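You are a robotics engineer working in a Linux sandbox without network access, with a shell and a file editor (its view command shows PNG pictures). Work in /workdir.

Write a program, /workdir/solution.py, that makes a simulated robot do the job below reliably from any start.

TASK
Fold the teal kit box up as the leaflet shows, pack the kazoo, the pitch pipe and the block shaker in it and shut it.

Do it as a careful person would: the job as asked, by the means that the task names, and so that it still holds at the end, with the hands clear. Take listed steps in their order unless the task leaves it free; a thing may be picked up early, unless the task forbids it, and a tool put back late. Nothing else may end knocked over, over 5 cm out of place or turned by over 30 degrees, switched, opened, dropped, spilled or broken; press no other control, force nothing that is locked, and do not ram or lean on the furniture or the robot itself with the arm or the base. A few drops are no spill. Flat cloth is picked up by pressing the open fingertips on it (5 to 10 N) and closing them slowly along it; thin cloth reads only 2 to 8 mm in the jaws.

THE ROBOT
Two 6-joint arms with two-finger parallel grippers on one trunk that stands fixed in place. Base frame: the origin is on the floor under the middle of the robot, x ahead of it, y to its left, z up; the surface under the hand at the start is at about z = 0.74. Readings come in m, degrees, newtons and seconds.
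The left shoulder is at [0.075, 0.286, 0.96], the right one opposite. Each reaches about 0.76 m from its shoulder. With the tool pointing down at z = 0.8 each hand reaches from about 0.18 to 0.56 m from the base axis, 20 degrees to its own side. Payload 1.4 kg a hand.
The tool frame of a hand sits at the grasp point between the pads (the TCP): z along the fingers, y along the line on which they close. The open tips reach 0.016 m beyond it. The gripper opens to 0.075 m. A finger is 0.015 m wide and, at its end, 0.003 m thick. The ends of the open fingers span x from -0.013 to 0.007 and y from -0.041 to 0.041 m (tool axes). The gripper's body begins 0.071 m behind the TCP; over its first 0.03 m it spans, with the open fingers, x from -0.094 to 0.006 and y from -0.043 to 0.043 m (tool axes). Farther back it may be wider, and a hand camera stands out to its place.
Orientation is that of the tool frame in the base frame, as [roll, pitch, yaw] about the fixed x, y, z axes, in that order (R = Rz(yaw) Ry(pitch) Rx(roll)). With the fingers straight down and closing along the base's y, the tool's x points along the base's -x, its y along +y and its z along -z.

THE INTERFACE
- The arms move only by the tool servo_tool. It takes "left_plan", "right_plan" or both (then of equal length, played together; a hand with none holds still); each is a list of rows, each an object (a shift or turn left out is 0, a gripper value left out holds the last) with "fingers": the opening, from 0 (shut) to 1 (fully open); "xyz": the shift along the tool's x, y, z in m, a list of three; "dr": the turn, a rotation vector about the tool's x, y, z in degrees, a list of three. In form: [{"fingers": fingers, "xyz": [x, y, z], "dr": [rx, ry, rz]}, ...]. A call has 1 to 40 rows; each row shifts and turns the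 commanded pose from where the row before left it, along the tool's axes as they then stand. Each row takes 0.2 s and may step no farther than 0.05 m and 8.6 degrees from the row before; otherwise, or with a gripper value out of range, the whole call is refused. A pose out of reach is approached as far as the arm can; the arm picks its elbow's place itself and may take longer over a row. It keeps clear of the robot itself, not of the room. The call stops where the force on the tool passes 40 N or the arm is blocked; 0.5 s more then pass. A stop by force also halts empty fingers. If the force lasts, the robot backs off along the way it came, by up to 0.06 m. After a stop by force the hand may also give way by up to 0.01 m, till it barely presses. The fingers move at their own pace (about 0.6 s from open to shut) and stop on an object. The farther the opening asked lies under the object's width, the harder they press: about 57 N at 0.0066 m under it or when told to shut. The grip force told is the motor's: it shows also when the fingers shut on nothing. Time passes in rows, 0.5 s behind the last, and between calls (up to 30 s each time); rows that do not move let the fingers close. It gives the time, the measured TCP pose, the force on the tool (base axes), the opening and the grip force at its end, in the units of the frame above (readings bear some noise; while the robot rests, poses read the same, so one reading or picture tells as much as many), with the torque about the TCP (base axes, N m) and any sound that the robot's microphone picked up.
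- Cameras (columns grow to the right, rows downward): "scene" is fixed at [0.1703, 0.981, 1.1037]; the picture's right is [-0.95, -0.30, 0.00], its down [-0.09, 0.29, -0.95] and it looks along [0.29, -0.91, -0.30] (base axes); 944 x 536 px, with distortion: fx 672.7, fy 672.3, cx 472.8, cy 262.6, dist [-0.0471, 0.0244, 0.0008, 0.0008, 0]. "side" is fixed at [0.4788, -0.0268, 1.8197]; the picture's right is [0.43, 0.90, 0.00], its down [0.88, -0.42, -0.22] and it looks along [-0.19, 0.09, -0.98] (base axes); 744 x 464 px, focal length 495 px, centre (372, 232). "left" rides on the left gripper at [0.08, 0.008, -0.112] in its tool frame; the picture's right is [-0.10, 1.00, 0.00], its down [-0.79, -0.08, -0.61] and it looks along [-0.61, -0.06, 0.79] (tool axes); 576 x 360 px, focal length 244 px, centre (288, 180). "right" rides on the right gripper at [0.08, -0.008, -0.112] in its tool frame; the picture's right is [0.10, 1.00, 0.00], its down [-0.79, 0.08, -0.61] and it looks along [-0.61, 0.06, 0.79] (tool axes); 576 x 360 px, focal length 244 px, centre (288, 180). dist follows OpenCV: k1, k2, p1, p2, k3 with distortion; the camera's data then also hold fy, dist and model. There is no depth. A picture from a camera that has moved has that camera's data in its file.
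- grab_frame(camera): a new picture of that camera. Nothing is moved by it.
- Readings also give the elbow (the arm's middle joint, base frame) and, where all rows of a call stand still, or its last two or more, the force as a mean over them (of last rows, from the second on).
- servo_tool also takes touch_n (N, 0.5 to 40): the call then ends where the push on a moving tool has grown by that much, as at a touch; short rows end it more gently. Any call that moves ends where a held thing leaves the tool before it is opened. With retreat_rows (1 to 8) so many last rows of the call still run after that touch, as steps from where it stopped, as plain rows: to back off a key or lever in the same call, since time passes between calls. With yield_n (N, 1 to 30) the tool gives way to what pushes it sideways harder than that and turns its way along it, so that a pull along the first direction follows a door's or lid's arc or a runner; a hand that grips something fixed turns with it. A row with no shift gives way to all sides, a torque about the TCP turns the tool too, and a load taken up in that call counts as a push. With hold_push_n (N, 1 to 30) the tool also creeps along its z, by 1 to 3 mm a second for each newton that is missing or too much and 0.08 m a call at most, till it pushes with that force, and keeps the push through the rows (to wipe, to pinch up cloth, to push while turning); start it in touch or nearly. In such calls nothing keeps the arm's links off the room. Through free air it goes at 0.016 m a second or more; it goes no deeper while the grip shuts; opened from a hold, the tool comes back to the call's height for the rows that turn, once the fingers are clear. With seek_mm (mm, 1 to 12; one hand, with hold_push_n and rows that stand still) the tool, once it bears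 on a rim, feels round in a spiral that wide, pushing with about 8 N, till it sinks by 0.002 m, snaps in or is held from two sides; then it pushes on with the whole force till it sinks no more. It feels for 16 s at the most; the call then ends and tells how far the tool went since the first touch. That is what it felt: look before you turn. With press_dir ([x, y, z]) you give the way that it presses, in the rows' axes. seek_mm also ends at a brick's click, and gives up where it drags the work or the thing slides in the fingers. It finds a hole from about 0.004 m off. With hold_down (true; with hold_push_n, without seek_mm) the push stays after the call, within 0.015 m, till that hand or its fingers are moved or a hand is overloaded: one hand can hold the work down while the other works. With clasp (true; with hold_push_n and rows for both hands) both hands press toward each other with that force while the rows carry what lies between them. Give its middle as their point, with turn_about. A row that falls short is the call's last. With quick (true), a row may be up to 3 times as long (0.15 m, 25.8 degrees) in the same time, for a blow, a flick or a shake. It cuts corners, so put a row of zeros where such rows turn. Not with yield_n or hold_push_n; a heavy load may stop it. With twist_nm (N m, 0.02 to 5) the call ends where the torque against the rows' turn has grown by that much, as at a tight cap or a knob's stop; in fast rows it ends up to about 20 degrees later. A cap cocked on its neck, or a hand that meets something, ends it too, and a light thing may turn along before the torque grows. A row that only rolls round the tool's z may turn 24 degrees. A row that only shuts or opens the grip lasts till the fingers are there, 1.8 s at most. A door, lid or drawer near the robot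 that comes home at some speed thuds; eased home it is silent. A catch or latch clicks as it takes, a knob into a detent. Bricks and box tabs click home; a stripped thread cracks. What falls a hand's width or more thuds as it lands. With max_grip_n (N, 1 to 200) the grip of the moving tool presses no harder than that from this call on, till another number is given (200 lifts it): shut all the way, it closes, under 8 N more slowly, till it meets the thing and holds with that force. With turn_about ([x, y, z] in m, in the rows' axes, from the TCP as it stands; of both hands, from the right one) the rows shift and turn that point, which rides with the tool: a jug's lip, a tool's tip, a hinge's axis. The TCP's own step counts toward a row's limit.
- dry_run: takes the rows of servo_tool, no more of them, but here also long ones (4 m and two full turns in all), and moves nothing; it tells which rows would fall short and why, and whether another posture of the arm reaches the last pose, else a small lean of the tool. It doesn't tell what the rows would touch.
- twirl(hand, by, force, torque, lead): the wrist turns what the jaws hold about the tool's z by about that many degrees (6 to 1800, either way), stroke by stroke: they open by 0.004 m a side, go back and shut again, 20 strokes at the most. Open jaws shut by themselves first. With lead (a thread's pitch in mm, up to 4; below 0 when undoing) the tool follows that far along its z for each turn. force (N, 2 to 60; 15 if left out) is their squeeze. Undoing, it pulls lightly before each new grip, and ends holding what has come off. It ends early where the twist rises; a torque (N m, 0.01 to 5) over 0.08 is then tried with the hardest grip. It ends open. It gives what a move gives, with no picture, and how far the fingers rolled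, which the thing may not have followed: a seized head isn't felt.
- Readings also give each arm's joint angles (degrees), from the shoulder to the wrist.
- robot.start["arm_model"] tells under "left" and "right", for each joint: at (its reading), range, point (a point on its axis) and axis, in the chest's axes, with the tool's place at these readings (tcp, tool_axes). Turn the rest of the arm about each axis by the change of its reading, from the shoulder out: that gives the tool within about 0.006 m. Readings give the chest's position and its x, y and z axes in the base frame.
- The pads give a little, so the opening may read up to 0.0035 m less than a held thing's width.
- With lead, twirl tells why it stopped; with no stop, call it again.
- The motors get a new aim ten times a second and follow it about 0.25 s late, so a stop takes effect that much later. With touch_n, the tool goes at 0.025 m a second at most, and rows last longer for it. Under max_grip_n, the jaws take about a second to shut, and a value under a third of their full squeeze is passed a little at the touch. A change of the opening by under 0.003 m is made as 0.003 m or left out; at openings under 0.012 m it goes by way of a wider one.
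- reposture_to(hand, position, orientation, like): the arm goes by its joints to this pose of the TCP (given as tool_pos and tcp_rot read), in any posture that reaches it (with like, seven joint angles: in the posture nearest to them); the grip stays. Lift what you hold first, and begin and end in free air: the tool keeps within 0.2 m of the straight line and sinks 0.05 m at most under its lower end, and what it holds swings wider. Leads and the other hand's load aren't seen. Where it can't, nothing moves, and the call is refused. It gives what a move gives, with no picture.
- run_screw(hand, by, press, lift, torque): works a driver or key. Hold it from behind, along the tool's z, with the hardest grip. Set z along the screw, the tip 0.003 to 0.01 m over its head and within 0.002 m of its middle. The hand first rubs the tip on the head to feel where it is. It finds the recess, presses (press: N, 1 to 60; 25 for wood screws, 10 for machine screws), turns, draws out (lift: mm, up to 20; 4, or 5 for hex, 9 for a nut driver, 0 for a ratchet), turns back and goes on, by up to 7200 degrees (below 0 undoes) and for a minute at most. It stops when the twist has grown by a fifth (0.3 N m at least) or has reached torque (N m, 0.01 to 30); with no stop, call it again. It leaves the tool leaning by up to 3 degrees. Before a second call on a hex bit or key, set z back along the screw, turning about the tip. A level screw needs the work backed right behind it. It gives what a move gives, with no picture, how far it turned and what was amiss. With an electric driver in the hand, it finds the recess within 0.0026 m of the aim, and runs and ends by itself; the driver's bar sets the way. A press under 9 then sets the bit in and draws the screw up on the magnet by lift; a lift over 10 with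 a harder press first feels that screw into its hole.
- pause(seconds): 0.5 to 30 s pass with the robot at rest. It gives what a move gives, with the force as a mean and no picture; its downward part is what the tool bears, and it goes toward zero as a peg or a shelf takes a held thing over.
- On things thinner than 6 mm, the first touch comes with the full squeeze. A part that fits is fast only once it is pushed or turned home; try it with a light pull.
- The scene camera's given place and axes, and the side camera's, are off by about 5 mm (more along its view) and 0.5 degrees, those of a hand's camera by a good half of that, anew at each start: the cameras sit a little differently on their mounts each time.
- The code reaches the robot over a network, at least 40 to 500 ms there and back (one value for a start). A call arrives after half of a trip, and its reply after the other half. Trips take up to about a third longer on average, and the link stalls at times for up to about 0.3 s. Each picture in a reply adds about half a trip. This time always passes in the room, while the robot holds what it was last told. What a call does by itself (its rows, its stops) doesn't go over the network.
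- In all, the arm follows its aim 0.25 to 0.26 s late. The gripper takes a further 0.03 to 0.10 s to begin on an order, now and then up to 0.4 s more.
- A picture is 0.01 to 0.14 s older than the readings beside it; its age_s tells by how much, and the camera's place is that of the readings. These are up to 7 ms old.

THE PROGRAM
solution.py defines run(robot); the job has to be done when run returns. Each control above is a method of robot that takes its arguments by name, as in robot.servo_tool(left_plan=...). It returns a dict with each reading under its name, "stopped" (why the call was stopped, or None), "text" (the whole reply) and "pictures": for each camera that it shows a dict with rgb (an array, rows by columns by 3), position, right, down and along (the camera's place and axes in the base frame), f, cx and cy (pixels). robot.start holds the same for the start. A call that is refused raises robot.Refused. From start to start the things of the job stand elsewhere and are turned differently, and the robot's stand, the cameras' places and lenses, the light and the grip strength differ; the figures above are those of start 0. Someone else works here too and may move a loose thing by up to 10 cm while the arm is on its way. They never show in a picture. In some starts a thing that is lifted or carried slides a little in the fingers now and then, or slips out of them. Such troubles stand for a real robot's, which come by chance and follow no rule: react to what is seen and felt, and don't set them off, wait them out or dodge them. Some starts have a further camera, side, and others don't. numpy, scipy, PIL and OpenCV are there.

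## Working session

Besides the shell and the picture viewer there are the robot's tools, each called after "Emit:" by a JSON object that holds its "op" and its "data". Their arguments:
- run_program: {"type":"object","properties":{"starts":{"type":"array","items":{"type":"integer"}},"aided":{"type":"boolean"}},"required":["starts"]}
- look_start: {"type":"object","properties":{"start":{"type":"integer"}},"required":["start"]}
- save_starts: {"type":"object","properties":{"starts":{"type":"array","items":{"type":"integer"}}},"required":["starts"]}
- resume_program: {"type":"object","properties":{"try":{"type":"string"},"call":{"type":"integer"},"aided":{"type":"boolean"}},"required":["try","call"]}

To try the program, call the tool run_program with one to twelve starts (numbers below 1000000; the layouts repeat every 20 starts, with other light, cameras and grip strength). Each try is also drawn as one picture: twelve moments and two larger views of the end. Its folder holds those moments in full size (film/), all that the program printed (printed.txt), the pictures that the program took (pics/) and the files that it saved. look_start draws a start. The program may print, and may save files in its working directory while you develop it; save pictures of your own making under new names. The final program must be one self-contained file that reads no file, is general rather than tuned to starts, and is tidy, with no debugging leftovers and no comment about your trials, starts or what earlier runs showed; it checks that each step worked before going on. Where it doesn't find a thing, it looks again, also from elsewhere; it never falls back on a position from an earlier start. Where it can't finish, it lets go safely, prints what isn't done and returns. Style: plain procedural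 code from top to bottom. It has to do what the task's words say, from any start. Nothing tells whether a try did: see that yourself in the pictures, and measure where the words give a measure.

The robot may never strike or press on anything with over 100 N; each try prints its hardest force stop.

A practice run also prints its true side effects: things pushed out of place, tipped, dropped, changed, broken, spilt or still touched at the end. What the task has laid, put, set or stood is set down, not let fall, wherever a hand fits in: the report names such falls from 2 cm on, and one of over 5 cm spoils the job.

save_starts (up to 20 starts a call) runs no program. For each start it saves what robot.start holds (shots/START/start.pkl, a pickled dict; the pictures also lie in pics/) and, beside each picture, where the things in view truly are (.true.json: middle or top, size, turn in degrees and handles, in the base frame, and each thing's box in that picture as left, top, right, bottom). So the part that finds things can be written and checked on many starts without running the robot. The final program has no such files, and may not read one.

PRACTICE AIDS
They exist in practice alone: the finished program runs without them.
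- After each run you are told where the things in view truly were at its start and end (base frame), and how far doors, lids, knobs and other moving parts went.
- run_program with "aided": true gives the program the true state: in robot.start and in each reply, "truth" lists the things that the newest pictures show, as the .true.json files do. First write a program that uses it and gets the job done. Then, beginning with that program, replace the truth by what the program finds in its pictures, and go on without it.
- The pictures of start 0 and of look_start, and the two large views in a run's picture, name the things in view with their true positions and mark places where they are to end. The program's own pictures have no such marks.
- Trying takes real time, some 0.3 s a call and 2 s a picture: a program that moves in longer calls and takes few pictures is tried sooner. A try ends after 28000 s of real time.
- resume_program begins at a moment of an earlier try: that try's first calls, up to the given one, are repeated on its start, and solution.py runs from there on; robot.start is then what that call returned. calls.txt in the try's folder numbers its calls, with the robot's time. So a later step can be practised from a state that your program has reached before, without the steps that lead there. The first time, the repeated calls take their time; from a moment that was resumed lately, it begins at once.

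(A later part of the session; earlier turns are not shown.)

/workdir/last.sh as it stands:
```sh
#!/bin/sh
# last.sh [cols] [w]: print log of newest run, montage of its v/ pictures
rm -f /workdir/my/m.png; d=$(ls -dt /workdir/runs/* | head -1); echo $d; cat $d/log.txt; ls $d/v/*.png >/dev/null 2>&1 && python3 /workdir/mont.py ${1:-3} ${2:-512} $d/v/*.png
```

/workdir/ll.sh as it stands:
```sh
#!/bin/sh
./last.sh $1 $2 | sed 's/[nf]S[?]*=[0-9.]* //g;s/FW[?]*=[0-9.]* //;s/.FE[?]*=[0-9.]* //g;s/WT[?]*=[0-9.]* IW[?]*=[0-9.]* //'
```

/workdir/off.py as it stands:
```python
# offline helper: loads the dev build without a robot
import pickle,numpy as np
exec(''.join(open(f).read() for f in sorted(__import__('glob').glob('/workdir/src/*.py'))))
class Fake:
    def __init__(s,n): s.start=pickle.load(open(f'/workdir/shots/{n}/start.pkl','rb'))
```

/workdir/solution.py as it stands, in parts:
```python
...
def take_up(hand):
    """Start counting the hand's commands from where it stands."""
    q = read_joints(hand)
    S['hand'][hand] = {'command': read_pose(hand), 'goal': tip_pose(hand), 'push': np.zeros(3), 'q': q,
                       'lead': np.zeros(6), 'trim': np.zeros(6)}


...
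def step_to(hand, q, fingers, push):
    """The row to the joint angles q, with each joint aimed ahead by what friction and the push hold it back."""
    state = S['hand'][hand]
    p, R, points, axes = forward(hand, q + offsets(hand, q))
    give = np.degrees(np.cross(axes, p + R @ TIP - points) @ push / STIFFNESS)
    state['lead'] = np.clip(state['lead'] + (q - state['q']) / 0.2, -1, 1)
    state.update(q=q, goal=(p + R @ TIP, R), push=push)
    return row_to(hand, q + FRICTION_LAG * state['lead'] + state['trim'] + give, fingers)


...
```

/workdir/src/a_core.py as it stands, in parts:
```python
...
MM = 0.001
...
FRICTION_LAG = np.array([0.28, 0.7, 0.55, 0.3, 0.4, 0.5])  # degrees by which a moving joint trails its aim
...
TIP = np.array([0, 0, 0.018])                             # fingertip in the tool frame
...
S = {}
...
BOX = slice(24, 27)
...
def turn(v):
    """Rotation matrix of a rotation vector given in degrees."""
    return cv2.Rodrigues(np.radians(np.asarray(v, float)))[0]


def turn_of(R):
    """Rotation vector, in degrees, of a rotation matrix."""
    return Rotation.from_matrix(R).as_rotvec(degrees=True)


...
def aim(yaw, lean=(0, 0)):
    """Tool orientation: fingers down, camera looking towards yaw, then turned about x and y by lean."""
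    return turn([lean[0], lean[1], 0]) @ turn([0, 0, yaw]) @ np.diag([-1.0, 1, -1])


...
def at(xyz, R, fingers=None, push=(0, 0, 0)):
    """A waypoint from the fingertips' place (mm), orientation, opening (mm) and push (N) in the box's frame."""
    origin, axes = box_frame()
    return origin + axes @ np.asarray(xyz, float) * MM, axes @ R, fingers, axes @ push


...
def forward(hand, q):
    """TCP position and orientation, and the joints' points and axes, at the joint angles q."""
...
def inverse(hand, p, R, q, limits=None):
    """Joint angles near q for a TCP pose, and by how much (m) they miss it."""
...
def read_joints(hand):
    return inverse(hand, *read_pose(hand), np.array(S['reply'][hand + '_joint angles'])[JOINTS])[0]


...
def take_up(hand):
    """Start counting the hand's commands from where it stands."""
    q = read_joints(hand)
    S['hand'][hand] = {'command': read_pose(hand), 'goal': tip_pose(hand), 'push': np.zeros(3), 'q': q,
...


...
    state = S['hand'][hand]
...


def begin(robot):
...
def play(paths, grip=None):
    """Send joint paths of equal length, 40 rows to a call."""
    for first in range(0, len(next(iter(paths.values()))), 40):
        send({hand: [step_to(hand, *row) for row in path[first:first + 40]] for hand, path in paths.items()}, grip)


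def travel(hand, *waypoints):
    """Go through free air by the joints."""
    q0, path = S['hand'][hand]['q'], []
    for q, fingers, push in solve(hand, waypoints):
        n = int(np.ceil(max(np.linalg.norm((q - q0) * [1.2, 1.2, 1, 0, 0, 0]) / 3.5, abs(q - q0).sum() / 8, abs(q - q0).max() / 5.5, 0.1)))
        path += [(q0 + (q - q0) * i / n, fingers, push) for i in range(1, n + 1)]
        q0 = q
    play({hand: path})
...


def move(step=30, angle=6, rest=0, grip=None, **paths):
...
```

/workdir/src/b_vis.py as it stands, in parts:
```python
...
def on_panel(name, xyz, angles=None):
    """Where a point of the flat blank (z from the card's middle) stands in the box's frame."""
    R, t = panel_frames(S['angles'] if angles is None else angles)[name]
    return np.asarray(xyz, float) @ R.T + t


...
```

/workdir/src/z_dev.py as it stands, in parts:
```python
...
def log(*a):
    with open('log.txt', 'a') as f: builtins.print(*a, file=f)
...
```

```bash
cd /workdir; ./ll.sh 3 520 | cut -c1-560 | sed 's/ z0 t0//; s/[nf]BE?=[0-9.]* //g'
```

```text
/workdir/runs/050_start13
[416] begin | nBE=82.8 fBE=70.8 nW=77.9 fW=86.5 | box [329.  92.   1.] z1 t0 | l [ 86.3 226.2  71. ] g74.9/0 F[-3.8 -0.5  0.8] | r [ -38.  -468.   199.8] g0.0/36 F[ 2.4 -0.7  0. ]
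156 (156, 175, array([-2.2, -0.9,  0.4, -0.2, -0.1,  0.3])) [331.8  87.4   0.1]
     a26 | land r-2 i26 z-0 g70.7/0 F3,13 A0 b0 | closed r-2 i24 z-0 g61.1/13 F-3,13 A0 b-2 | half r11 i22 z0 g38.4/0 F-5,16 A6 b0 | rolled r32 i24 z-0 g37.8/0 F-5,19 A6 b0 | held r32 i24 z-0 g37.8/0 F-5,20 A6 b0
[426] flap 60.56889097508642 | nBE=82.7 fBE=70.8 nW=77.9 LF=6.0 fW=86.5 | box [329.  91.   1.] z1 t0
     a30 | land r-2 i31 z-0 g74.9/0 F1,14 A6 b0 | closed r-2 i29 z-1 g65.9/13 F-2,13 A6 b-3 | half r12 i29 z-0 g62.1/4 F-7,17 A30 b-3 | rolled r34 i26 z0 g47.4/7 F-6,19 A62 b0 | held r34 i26 z0 g47.4/7 F-5,19 A62 b1
[437] flap 71.74796643395082 | nBE=82.6 fBE=70.8 nW=77.9 LF=33.6 fW=86.4 | box [329.  90.   1.] z1 t0
     a30 | land r-3 i32 z0 g74.6/0 F1,13 A34 b0 | closed r-2 i27 z-1 g57.3/7 F-3,14 A36 b-3 | half r14 i29 z-0 g42.6/0 F-6,20 A80 b-3 | rolled r33 i30 z0 g41.9/0 F-5,22 A93 b-3 | upright 30.5 r33 i30 z-0 g31.0/0 F-5,23 A111 b-3 | held r33 i30 z-0 g31.0/0 F-5,22 A111 b-3
[449] flap 112 | nBE=82.6 fBE=70.8 nW=77.9 LF=65.5 fW=86.4 | box [329.  93.   1.] z1 t0
[454] landed | nBE=82.6 fBE=70.8 nW=77.9 LF?=65.5 fW=86.4 | box [329.  93.   1.] | l [ -3.5 180.6   0.1] g0.0/41 F[-2.   0.5  8.3] | r [ -1.3 -21.7   1.6] g0.0/36 F[ 3.3  0.7 10.1]
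[455] short [array([ 9.6, -5.2]), array([1.1, 1.8])] | nBE=82.6 fBE=70.8 nW=77.9 LF?=65.5 fW=86.4 | box [369.  38.   1.] | l [ 38.  117.7   0.3] g0.0/41 F[-3.7  3.7  5.4] | r [ 47.5 -91.7   0.8] g0.0/36 F[-1.9  2.4  6.3]
[456] short [array([ 8.9, -4.8]), array([1.1, 1.9])] | nBE=82.6 fBE=70.8 nW=77.9 LF?=65.5 fW=86.4 | box [369.  38.   1.] | l [ 38.7 117.4   0.5] g0.0/41 F[-5.   4.8  6.5] | r [ 47.5 -91.7   0.6] g0.0/36 F[-4.3  0.   8. ]
[457] short [array([ 6.8, -1.7]), array([0.8, 2.2])] | nBE=82.6 fBE=70.8 nW=77.9 LF?=65.5 fW=86.4 | box [369.  38.   1.] | l [ 40.8 114.2   0.3] g0.0/40 F[-6.1  4.8  6.9] | r [ 47.8 -92.1   0.6] g0.0/36 F[-4.6 -0.9  8.2]
[458] short [array([5.1, 0.2]), array([0.8, 2.1])] | nBE=82.6 fBE=70.8 nW=77.9 LF?=65.5 fW=86.4 | box [369.  38.   1.] | l [ 42.5 112.3   0.6] g0.0/40 F[-6.   4.3  7.7] | r [ 47.7 -91.9   0.6] g0.0/36 F[-3.6 -1.6  7.5]
[460] slid [380.8  18.8   0.8] | nBE=82.6 fBE=70.8 nW=77.9 LF?=65.5 fW=86.4 | box [370.  38.   1.] z1 t0 | l [ -4.9 184.2  74.6] g0.0/41 F[-0.4  0.  -1.1] | r [ -3.  -24.3  74.3] g0.0/36 F[-0.4  0.1 -0.6]
127 (127, 138, array([  7.1, -10. ,  -0.6,  -0. ,   0. ,   0.6])) [371.   28.2   0.2]
   left the tool
     a34 | land r-1 i28 z0 g57.6/0 F0,17 A78 b0 | closed r-1 i27 z-0 g48.3/0 F-4,20 A78 b-1 | half r17 i27 z0 g47.7/0 F-4,18 A78 b-1 | rolled r36 i27 z0 g47.4/0 F-3,17 A81 b-1 | upright 26.4 r37 i23 z0 g26.2/0 F-1,18 A114 b-1 | pre 6.2 r39 i23 z-0 g26.2/0 F-5,19 A115 b-1 | over r42 i6 z12 g6.1/2 F-1,0 A122 b0 | held r42 i8 z10 g6.1/2 F0,2 A122 b2
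[476] wing 158 | nBE=82.6 fBE=70.8 nW=80.3 LF=65.4 fW=86.4 | box [375.  36.   0.] z1 t0
     a34 | land r-2 i32 z-0 g57.3/0 F-5,27 A80 b1 | closed r-2 i30 z-3 g46.7/0 F-9,29 A80 b1 | half r16 i32 z-0 g46.1/0 F-5,24 A80 b1 | rolled r35 i32 z-0 g46.1/0 F-5,19 A87 b1 | upright 29.9 r35 i31 z-0 g31.4/0 F-4,18 A112 b1 | pre 9.1 r38 i30 z-0 g29.1/0 F-3,21 A116 b1 | over r37 i28 z0 g9.9/24 F-2,18 A156 b1 | held r37 i28 z0 g9.6/22 F-1,18 A155 b1
[490] wing 158 | nBE=82.6 fBE=70.8 nW=93.1 LF=65.3 fW=86.4 | box [376.  35.   0.] z1 t0
== state wing after call 491
[497] hold | nBE=82.6 nW=93.1 LF=65.3 fW=86.4 | box [376.  35.   0.] z1 t0 | l [-68.3 224.9  63.3] g56.6/0 F[ 2.8 -1.2 -0.5] | r [  1.8 -81.8  43.1] g0.0/36 F[-0.5 -0.8 17. ]
   lean 0.0
[501]    ear near back ear | nBE=138.1 fBE=70.8 nW=93.1 LF?=65.3 fW=86.4 | box [376.  35.   0.] z1 t0 | l [-50.6  59.2  13.8] g0.0/36 F[3.5 0.2 0.1]
[503] ear | nBE=83.3 fBE=70.8 nW=93.1 LF?=65.3 fW=86.4 | box [376.  35.   0.] z1 t0 | l [-46.9 107.2  69.4] g0.0/36 F[-1.   0.9 -2.2] | r [  1.7 -81.7  43.1] g0.0/35 F[-0.4 -1.3 16.9]
   lean 1.2074182697257333e-06
[507]    ear far back ear | nBE=83.3 fBE=154.7 nW?=93.1 LF?=65.3 fW=86.4 | box [376.  35.   0.] z1 t0 | l [64.9 63.1 19.9] g0.0/37 F[-4.4  4.3  1.6]
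[509] ear | nBE=83.3 fBE=92.6 nW?=93.1 LF?=65.3 fW=86.4 | box [376.  35.   0.] | l [ 62.8 107.7  74.1] g0.0/36 F[-0.5 -0.2 -1.6] | r [  1.7 -81.5  43.1] g0.0/36 F[ 0.3 -1.5 16.9]
[513] hold | nBE=83.3 fBE=92.6 nW=93.1 LF=65.3 fW=86.4 | box [376.  36.   0.] | l [  5.6 299.9  65. ] g59.8/0 F[ 3.9  0.2 -0.2] | r [ -0.4 -20.3  -1.7] g0.0/36 F[ 2.2 -2.2 17.6]
== state hold after call 513
[519] gripped | nBE=83.3 fBE=92.6 nW=93.1 LF=85.7 fW=86.3 | box [376.  36.   0.] | l [ -3.5 298.3   4.5] g2.6/28 F[-1.8  0.2  1.5]
[520] 60 | nBE=83.3 fBE=92.6 nW=93.1 LF=63.3 L=37.7 fW=86.3 | box [376.  36.   0.] | l [ -2.3 224.6 150.1] g2.6/27 F[-1.9  4.5  1.2]
[522] released | BW=2.4 nBE=83.2 fBE=92.6 nW=93.1 LF=65.6 L=16.9 fW?=86.3 | box [376.  37.   0.] | l [  3.9 262.6 136.5] g45.4/0 F[-0.6  0.6 -3.3]
[525] 72 | BW?=2.4 nBE=83.2 fBE=92.6 nW=93.1 LF=65.6 L=51.0 fW=86.3 | box [376.  37.   0.] | l [  3.6 172.3 145. ] g0.0/41 F[ 2.7  2.8 -0.9]
[526] up | BW=28.6 nBE=100.2 fBE=100.1 nW=93.1 LF?=65.6 L=84.3 fW=86.2 | box [376.  37.   0.] | l [ 11.8 103.4  73.8] g0.0/41 F[-1.  14.4 10. ]
[528] let go | BW=17.0 fBE=92.8 nW=93.1 LF=65.5 L=45.8 fW=86.5 | box [376.  36.   0.] | l [  8.2 161.5  63.6] g0.0/40 F[-0.4 -0.7  0.1]
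[536] hold | BW=16.8 nBE=84.2 fBE=92.8 nW=93.1 LF=65.5 L=45.5 fW=86.5 | box [376.  35.   0.] | l [  8.  161.6  63.5] g0.0/41 F[-1.3 -1.8  1.4] | r [  2.1 -82.7  43.3] g0.0/36 F[-0.7 -0.8 14.2]
== state wall after call 536
[537] 60 | BW=37.6 nBE=104.6 fBE=106.5 nW=93.1 LF=65.5 L=79.0 fW=86.3 | box [378.  28.  -1.] | l [ 6.4 79.4 93.9] g0.0/41 F[-4.1 17.3 20.3] | r [  2.4 -85.5  43.6] g0.0/36 F[-0.2 -2.2 15.7]
[538] open | BW=19.5 nBE=84.3 fBE=92.8 nW=93.1 LF?=65.5 L=51.1 fW=86.5 | box [371. -91.  -4.] z2 t1 | l [ 5.7 68.8 54.7] g64.0/0 F[-1.5 -0.4 -0.5] | r [ -13.8 -107.1    3.5] g0.0/36 F[0.3 0.4 3.4]
[539] astride | BW=18.5 nBE=84.3 fBE=92.8 nW=93.1 LF?=65.5 L=49.0 fW=86.5 | box [371. -91.  -4.] z2 t1 | l [ 6.2 66.9 53.2] g64.0/0 F[ 0.4 -0.6  1.2] | r [ -13.8 -107.1    3.5] g0.0/36 F[ 0.5 -0.8  4. ]
== state astride after call 540
[541] right off | BW=18.6 nBE=84.3 nW=93.1 LF=65.4 L=49.1 fW=86.5 | box [372. -91.  -4.] | l [ 6.2 66.9 53.2] g64.0/0 F[ 0.1 -0.5  1.1] | r [   2.2 -133.8   88.1] g0.0/36 F[-0.2  0.8  0. ]
[542] 68 | BW=18.4 fBE=92.8 nW=93.1 LF=65.4 L=49.8 fW=86.5 | box [372. -99.  -4.] | l [ 6.2 63.3 49.2] g64.0/0 F[-1.6  2.  -0.6] | r [   2.2 -133.9   88.1] g0.0/36 F[ 1.3  0.1 -0.3]
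[548] tuck 68 65.4 | BW=18.5 nBE=84.2 fBE=92.8 nW=93.1 LF=65.4 L=49.6 fW=86.4 | box [372. -99.  -4.] | l [ 6.2 63.3 49.1] g64.0/0 F[-2.3  1.8 -0.3] | r [ -0.4 -79.6  93.7] g0.0/36 F[-0.1 -1.1  1.3]
[549] tuck 69 80 | BW=18.5 nBE=84.2 fBE=92.8 nW=93.1 LF=65.4 L=49.6 fW=86.4 | box [ 372. -102.   -4.] | l [ 5.7 61.1 49.9] g64.0/0 F[-2.2  1.9  0.2] | r [  0.1 -73.6  89.5] g0.0/36 F[ 1.5 -0.6  0.9]
[550] tuck 70 92 | BW=18.7 nBE=84.2 fBE=92.8 nW=93.1 LF=65.4 L=49.6 fW=86.4 | box [ 373. -105.   -4.] | l [ 6.9 58.8 51.9] g64.0/0 F[-0.7  2.  -0.3] | r [ -2.9 -71.2  82.6] g0.0/36 F[-0.1 -1.8  1.6]
[551] tuck 72 105 | BW=18.7 nBE=84.2 fBE=92.8 nW=93.1 LF=65.4 L=49.7 fW=86.4 | box [ 373. -108.   -4.] | l [ 6.9 57.3 51. ] g64.0/0 F[-1.8  2.  -0.2] | r [ -3.  -66.   76.8] g0.0/36 F[ 0.2 -0.7  1.2]
[553] down 76 | BW=18.6 nBE=84.2 fBE=92.8 nW=93.1 LF=65.4 L=49.9 fW=86.4 | box [ 373. -111.   -4.] | l [ 6.2 58.  47.1] g64.0/0 F[-1.6  1.8  0.5] | r [ -1.7 -67.6  65.6] g0.0/37 F[2.2 0.2 0.2]
[554] down 80 | BW=18.6 nBE=84.2 fBE=92.7 nW=93.1 LF=65.4 L=50.0 fW=86.4 | box [ 373. -116.   -4.] | l [ 5.9 56.9 44.4] g64.0/0 F[-1.9  2.3 -0.2] | r [ -1.4 -68.3  55. ] g0.0/36 F[-0.7  1.2  1.8]
[555] right back | BW=18.1 nBE=84.2 fBE=92.7 nW=93.1 LF?=65.4 L=49.0 fW=86.4 | box [ 373. -117.   -4.] | l [ 5.7 61.6 41. ] g64.0/0 F[-4.3  2.2  0.9] | r [   0.5 -107.9   48.5] g0.0/36 F[-0.8  1.9  0.8]
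[556] left down | BW=18.1 nBE=84.2 fBE=92.7 nW=93.1 LF?=65.4 L=49.3 fW=86.4 | box [ 372. -124.   -4.] | l [ 4.4 62.2 33.1] g64.0/0 F[-1.8  1.5  1.1] | r [   0.6 -107.9   48.6] g0.0/36 F[-1.5  0.3  2. ]
[559] press | BW=18.0 nBE=84.2 fBE=92.7 nW=93.1 LF=65.4 L=48.7 fW=86.4 | box [ 372. -126.   -4.] | l [ 4.4 62.1 33.2] g64.0/0 F[-3.1  0.9  0.7] | r [ -3.2 -61.9  38.7] g0.0/36 F[0.6 1.  0.7]
[560] left off | BW=17.6 nBE=84.2 fBE=92.7 nW=93.1 LF=65.4 L=48.0 fW=86.4 | box [ 371. -140.   -4.] | l [  3.4  61.2 126.9] g64.0/0 F[ 0.6  1.1 -0.6] | r [ -3.2 -61.9  38.7] g0.0/36 F[ 0.2 -0.7  2. ]
[561] waited | BW=17.6 nBE=84.1 fBE=92.7 nW=93.1 LF=65.4 L=48.0 fW=86.4 | box [ 371. -140.   -4.] | l [  3.5  61.2 126.8] g64.0/0 F[ 0.6  1.3 -1.7] | r [ -3.2 -61.9  38.7] g0.0/36 F[-0.1 -0.1  1.2]
[562] up | BW=17.6 nBE=84.1 fBE=92.7 nW=93.1 LF=65.4 L=48.0 fW=86.4 | box [ 371. -140.   -4.] | r [  2.6 -59.3 118.3] g0.0/36 F[-0.2 -0.5 -1.4]
[563] end | BW=17.6 nBE=84.1 fBE=92.7 nW=93.1 LF=65.4 L=48.0 fW=86.4 | box [ 371. -140.   -4.]
[564] end | BW=17.6 nBE=84.1 fBE=92.7 nW=93.1 LF=65.4 L=48.0 fW=86.4 | box [ 371. -140.   -4.]
[565] end | BW=17.6 nBE=84.1 fBE=92.7 nW=93.0 LF=65.4 L=48.0 fW=86.4 | box [ 371. -140.   -4.]
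```

```bash
cd /workdir
python3 - <<'EOF'
s = open('src/a_core.py').read()
s = s.replace("""'lead': np.zeros(6), 'trim': np.zeros(6)}
""", """'lead': np.zeros(6), 'doubt': 2}


def resync(hand):
    \"\"\"In free air, after a start or a stop, tell from the readings where the hand's command really lies.\"\"\"
    state = S['hand'][hand]
    if state['doubt']:
        state['doubt'] -= 1
        old = state['command']
        state['command'] = forward(hand, read_joints(hand) + FRICTION_LAG * state['lead'])[:2]
        log('   resync', hand, (state['command'][0] - old[0]) / MM, turn_of(state['command'][1] @ old[1].T))
""")
s = s.replace(" + state['trim']", "")
s = s.replace("""    play({hand: path})

""", """    play({hand: path})
    resync(hand)

""")
open('src/a_core.py', 'w').write(s)
EOF
cat > /tmp/t.py <<'EOF'
import sys; sys.path.insert(0,'/workdir')
from off import *
begin(Fake(13)); h='left'
for box in ((376,36,0),(330,0,0),(330,130,0),(410,130,0),(410,0,0)):
  S['est'][BOX]=box
  for side in (15,25,35,45):
    out=[]
    for lf_end in (60,45,30,15):
      q=S['hand'][h]['q']; worst=99
      for t in range(0,95,10):
        a={'back wall':t,'lid':0,'lid flap':70+(lf_end-70)*t/90}
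        p,R,_,_=at(on_panel('lid flap',(0,304,0),a), turn([t+a['lid flap']-90,0,0])@aim(0,(0,-side)))
        q,m=inverse(h,p-R@TIP,R,q,S['arm'][h]['range']+[-40,40])
        mg=np.minimum(q-S['arm'][h]['range'][:,0],S['arm'][h]['range'][:,1]-q)
        worst=min(worst, mg.min() if m<1e-3 else -99)
      out.append(round(worst))
    print(box,side,out,q.round())
EOF
python3 /tmp/t.py
```

```text
(376, 36, 0) 15 [-99, -19, -2, 12] [ 36.  24.  76.  76. 111.  34.]
(376, 36, 0) 25 [-24, -5, 11, 24] [ 39.  16.  89.  64. 117.  33.]
(376, 36, 0) 35 [-9, 10, 24, 29] [ 42.   8. 101.  52. 123.  32.]
(376, 36, 0) 45 [10, 17, 18, 18] [ 46.   1. 112.  38. 129.  29.]
(330, 0, 0) 15 [-99, -25, -6, 9] [ 45.  23.  78.  79. 111.  43.]
(330, 0, 0) 25 [-34, -14, 4, 19] [ 49.  15.  89.  69. 118.  44.]
(330, 0, 0) 35 [-22, -3, 14, 15] [ 53.   9.  99.  59. 126.  44.]
(330, 0, 0) 45 [-10, 5, 5, 6] [ 56.   3. 109.  48. 134.  42.]
(330, 130, 0) 15 [-11, 2, 13, 21] [ 27.   3. 102.  67. 110.  24.]
(330, 130, 0) 25 [-2, 12, 23, 31] [ 30.  -5. 112.  57. 114.  23.]
(330, 130, 0) 35 [10, 24, 31, 33] [ 33. -14. 122.  47. 119.  22.]
(330, 130, 0) 45 [17, 19, 21, 23] [ 37. -22. 132.  36. 125.  20.]
(410, 130, 0) 15 [-14, 2, 12, 20] [ 21.  19.  84.  68. 109.  18.]
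(410, 130, 0) 25 [4, 18, 27, 33] [ 23.  10.  97.  55. 112.  16.]
(410, 130, 0) 35 [22, 34, 42, 47] [ 25.   1. 110.  41. 116.  14.]
(410, 130, 0) 45 [20, 31, 34, 36] [ 27.  -7. 122.  26. 119.  10.]
(410, 0, 0) 15 [-99, -99, -18, 4] [ 38.  38.  55.  84. 111.  35.]
(410, 0, 0) 25 [-99, -20, 3, 19] [ 40.  28.  72.  69. 117.  34.]
(410, 0, 0) 35 [-21, 2, 20, 33] [ 43.  19.  87.  55. 123.  33.]
(410, 0, 0) 45 [4, 23, 23, 23] [ 46.  12. 100.  40. 129.  29.]
```

```bash
cd /workdir && ls && wc -l src/*.py exp*.py && cat src/a_core.py
```

```text
build.sh
cal1.py
cal2.py
dev0.py
exp.py
exp043.py
exp046.py
hand1.py
kin0.py
lag.py
last.sh
lay.py
ll.sh
mont.py
my
off.py
pics
reach.py
rect.py
rmap.py
runs
shots
solution.py
src
start0
tab.py
tab2.py
tab3.py
tips.py
top.py
vis0.py
  258 src/a_core.py
  256 src/b_vis.py
  220 src/d_fold.py
   93 src/z_dev.py
   69 exp.py
   45 exp043.py
   48 exp046.py
  989 total
import numpy as np
import cv2
from scipy.ndimage import map_coordinates
from scipy.spatial.transform import Rotation

HANDS = ('left', 'right')
MM = 0.001
TABLE_Z = 0.74
JOINTS = [0, 1, 3, 4, 5, 6]                               # the six real joints among the seven readings
FRICTION_LAG = np.array([0.28, 0.7, 0.55, 0.3, 0.4, 0.5])  # degrees by which a moving joint trails its aim
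STIFFNESS = np.array([70, 68, 70, 16, 10, 10.0])          # N m per radian by which a joint is held off its aim
SAG = np.array([0, 0.05, 0.1, 0.25, 0.03, 0])             # degrees of unread give per N m of weight
TIP = np.array([0, 0, 0.018])                             # fingertip in the tool frame

# What the program knows. est holds, per hand, six joint offsets (degrees) and the camera's
# shift (mm) and turn (degrees) on its mount, and then the box's x, y (mm) and yaw (degrees).
S = {}
CAL = {'left': slice(0, 12), 'right': slice(12, 24)}
BOX = slice(24, 27)


class Failed(Exception):
    """A step could not be done."""


# ---------------------------------------------------------------- geometry

def turn(v):
    """Rotation matrix of a rotation vector given in degrees."""
    return cv2.Rodrigues(np.radians(np.asarray(v, float)))[0]


def turn_of(R):
    """Rotation vector, in degrees, of a rotation matrix."""
    return Rotation.from_matrix(R).as_rotvec(degrees=True)


def unit(v):
    v = np.asarray(v, float)
    return v / np.linalg.norm(v)


def aim(yaw, lean=(0, 0)):
    """Tool orientation: fingers down, camera looking towards yaw, then turned about x and y by lean."""
    return turn([lean[0], lean[1], 0]) @ turn([0, 0, yaw]) @ np.diag([-1.0, 1, -1])


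def box_frame(est=None):
    """Origin (middle of the box's floor, on the table) and axes of the box; its +y points to the lid."""
    x, y, yaw = (S['est'] if est is None else est)[BOX]
    return np.array([x * MM, y * MM, TABLE_Z]), turn([0, 0, yaw])


def at(xyz, R, fingers=None, push=(0, 0, 0)):
    """A waypoint from the fingertips' place (mm), orientation, opening (mm) and push (N) in the box's frame."""
    origin, axes = box_frame()
    return origin + axes @ np.asarray(xyz, float) * MM, axes @ R, fingers, axes @ push


# ---------------------------------------------------------------- arms

def load_arm(start, hand):
    model = start['arm_model'][hand]
    chest, axes = np.array(start['chest position']), np.array(start['chest axes']).T
    return {'at': np.array(model['at'])[JOINTS], 'range': np.array(model['range'])[JOINTS],
            'point': np.array(model['point'])[JOINTS] @ axes.T + chest,
            'axis': np.array([axes @ unit(model['axis'][j]) for j in JOINTS]),
            'tcp': axes @ model['tcp'] + chest,
            'R': Rotation.from_matrix(axes @ np.array(model['tool_axes']).T).as_matrix()}


def forward(hand, q):
    """TCP position and orientation, and the joints' points and axes, at the joint angles q."""
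    arm = S['arm'][hand]
    R, t, points, axes = np.eye(3), np.zeros(3), [], []
    for point, axis, angle in zip(arm['point'], arm['axis'], q - arm['at']):
        points.append(R @ point + t)
        axes.append(R @ axis)
        Q = turn(axis * angle)
        t, R = R @ (point - Q @ point) + t, R @ Q
    return R @ arm['tcp'] + t, R @ arm['R'], np.array(points), np.array(axes)


def inverse(hand, p, R, q, limits=None):
    """Joint angles near q for a TCP pose, and by how much (m) they miss it."""
    limits = S['arm'][hand]['range'] + [-2, 2] if limits is None else limits
    q = np.array(q, float)
    for _ in range(40):
        here, axes_here, points, axes = forward(hand, q)
        miss = np.r_[p - here, 0.1 * np.radians(turn_of(R @ axes_here.T))]
        if np.linalg.norm(miss) < 2e-5:
            break
        J = np.r_[np.cross(axes, here - points).T, 0.1 * axes.T]
        step = np.degrees(np.linalg.solve(J.T @ J + 1e-5 * np.eye(6), J.T @ miss))
        q = np.clip(q + step * min(1, 15 / (abs(step).max() + 1e-9)), limits[:, 0], limits[:, 1])
    return q, np.linalg.norm(miss)


def offsets(hand, q, est=None):
    """True joint angles less the read ones: a fixed part and the give under the arm's weight."""
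    p, R, points, axes = forward(hand, q)
    weights = [((points[1] + points[2]) / 2, 13, 2), ((points[2] + points[3]) / 2, 10, 3),
               (points[4], 5, 4), (p + R @ [-0.044, 0, -0.12], 10, 6)]
    torque = np.zeros(6)
    for where, newtons, joints in weights:
        arms = where - points[:joints]
        torque[:joints] += newtons * (arms[:, 0] * axes[:joints, 1] - arms[:, 1] * axes[:joints, 0])
    return (S['est'] if est is None else est)[CAL[hand]][:6] + SAG * torque


def read_pose(hand):
    reply = S['reply']
    return (np.array(reply[hand + '_tool_pos']),
            Rotation.from_euler('xyz', reply[hand + '_tcp_rot'], degrees=True).as_matrix())


def read_joints(hand):
    return inverse(hand, *read_pose(hand), np.array(S['reply'][hand + '_joint angles'])[JOINTS])[0]


def tip_pose(hand):
    """Where the fingertips truly are, in the base frame."""
    q = read_joints(hand)
    p, R = forward(hand, q + offsets(hand, q))[:2]
    return p + R @ TIP, R


def tip_in_box(hand):
    origin, axes = box_frame()
    return (tip_pose(hand)[0] - origin) @ axes / MM


def joints_for(hand, p, R, q):
    """The joint readings at which the fingertips truly have this pose."""
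    shift = offsets(hand, q)
    true, miss = inverse(hand, p - R @ TIP, R, q + shift, S['arm'][hand]['range'] + shift[:, None] + [1.5, -1.5])
    return true - offsets(hand, true), miss


def take_up(hand):
    """Start counting the hand's commands from where it stands."""
    q = read_joints(hand)
    S['hand'][hand] = {'command': read_pose(hand), 'goal': tip_pose(hand), 'push': np.zeros(3), 'q': q,
                       'lead': np.zeros(6), 'doubt': 2}


def resync(hand):
    """In free air, after a start or a stop, tell from the readings where the hand's command really lies."""
    state = S['hand'][hand]
    if state['doubt']:
        state['doubt'] -= 1
        old = state['command']
        state['command'] = forward(hand, read_joints(hand) + FRICTION_LAG * state['lead'])[:2]
        log('   resync', hand, (state['command'][0] - old[0]) / MM, turn_of(state['command'][1] @ old[1].T))


def begin(robot):
    S.update(robot=robot, reply=robot.start, hand={}, est=np.zeros(27), angles={}, landing={},
             arm={hand: load_arm(robot.start, hand) for hand in HANDS})
    spread = [1.0, 1.5, 1.8, 2.2, 2.2, 3.5, 3, 3, 3, 0.3, 0.3, 0.3]
    S['cov'] = np.diag(np.square(spread + spread + [30, 30, 8.0]))
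    for hand in HANDS:
        take_up(hand)


def row_to(hand, q, fingers):
    """The row that takes the hand's command to the joint angles q."""
    state = S['hand'][hand]
    p0, R0 = state['command']
    p, R = forward(hand, q)[:2]
    row = {'xyz': (R0.T @ (p - p0)).tolist(), 'dr': turn_of(R0.T @ R).tolist()}
    if fingers is not None:
        row['fingers'] = float(np.clip(fingers / 75, 0, 1))
    state['command'] = p, R
    return row


def step_to(hand, q, fingers, push):
    """The row to the joint angles q, with each joint aimed ahead by what friction and the push hold it back."""
    state = S['hand'][hand]
    p, R, points, axes = forward(hand, q + offsets(hand, q))
    give = np.degrees(np.cross(axes, p + R @ TIP - points) @ push / STIFFNESS)
    state['lead'] = np.clip(state['lead'] + (q - state['q']) / 0.2, -1, 1)
    state.update(q=q, goal=(p + R @ TIP, R), push=push)
    return row_to(hand, q + FRICTION_LAG * state['lead'] + give, fingers)


def solve(hand, poses):
    """Joint angles and openings along these fingertip poses."""
    q, path = S['hand'][hand]['q'], []
    for p, R, fingers, push in poses:
        q, miss = joints_for(hand, p, R, q)
        if miss > 0.004:
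            raise Failed(f'the {hand} hand cannot reach {p.round(3).tolist()}')
        path.append((q, fingers, push))
    return path


def play(paths, grip=None):
    """Send joint paths of equal length, 40 rows to a call."""
    for first in range(0, len(next(iter(paths.values()))), 40):
        send({hand: [step_to(hand, *row) for row in path[first:first + 40]] for hand, path in paths.items()}, grip)


def travel(hand, *waypoints):
    """Go through free air by the joints."""
    q0, path = S['hand'][hand]['q'], []
    for q, fingers, push in solve(hand, waypoints):
        n = int(np.ceil(max(np.linalg.norm((q - q0) * [1.2, 1.2, 1, 0, 0, 0]) / 3.5, abs(q - q0).sum() / 8, abs(q - q0).max() / 5.5, 0.1)))
        path += [(q0 + (q - q0) * i / n, fingers, push) for i in range(1, n + 1)]
        q0 = q
    play({hand: path})
    resync(hand)


def move(step=30, angle=6, rest=0, grip=None, **paths):
    """Move one hand or both together through waypoints (position, orientation, opening in mm or None)."""
    legs = max(len(path) for path in paths.values())
    last = {hand: (*S['hand'][hand]['goal'], S['hand'][hand]['push']) for hand in paths}
    poses = {hand: [] for hand in paths}
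    for k in range(legs):
        ends = {hand: path[min(k, len(path) - 1)] for hand, path in paths.items()}
        turns = {hand: turn_of(last[hand][1].T @ ends[hand][1]) for hand in paths}
        n = int(np.ceil(max(max(np.linalg.norm(ends[hand][0] - last[hand][0]) / MM / step,
                                np.linalg.norm(turns[hand]) / angle,
                                np.linalg.norm(ends[hand][3] - last[hand][2]) / 5, 0.1) for hand in paths)))
        for hand, (p, R, fingers, push) in ends.items():
            p0, R0, push0 = last[hand]
            poses[hand] += [(p0 + (p - p0) * s, R0 @ turn(turns[hand] * s), fingers, push0 + (push - push0) * s)
                            for s in np.arange(1, n + 1) / n]
            last[hand] = p, R, push
    play({hand: solve(hand, poses[hand] + poses[hand][-1:] * rest) for hand in paths}, grip)


def send(rows, grip=None):
    limit = {} if grip is None else {'max_grip_n': grip}
    S['reply'] = reply = S['robot'].servo_tool(**{hand + '_plan': plan for hand, plan in rows.items()}, **limit)
    if reply['stopped'] or 'out of reach' in reply['text']:
        for hand in rows:
            take_up(hand)
        if 'left the tool' in reply['text']:
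            log('   left the tool'); return
        raise Failed(f"a move was cut short: {reply['stopped'] or [l for l in reply['text'].splitlines() if 'reach' in l]}")


def settle(hand, within=0.8, tries=3):
    """In free air, trim the command till the fingertips stand at their goal."""
    state = S['hand'][hand]
    extra = np.zeros(6)
    for _ in range(tries):
        if np.linalg.norm(tip_pose(hand)[0] - state['goal'][0]) < within * MM:
            break
        error = state['q'] - read_joints(hand)
        off = abs(error) > 0.06
        back = off & (state['lead'] * error < 0.5 * abs(error))
        extra = np.where(back, 0, extra + np.where(off, error, 0))
        state['lead'] = np.where(off, np.sign(error), state['lead'])
        send({hand: [row_to(hand, state['q'] + FRICTION_LAG * state['lead'] + extra, None)]})
```

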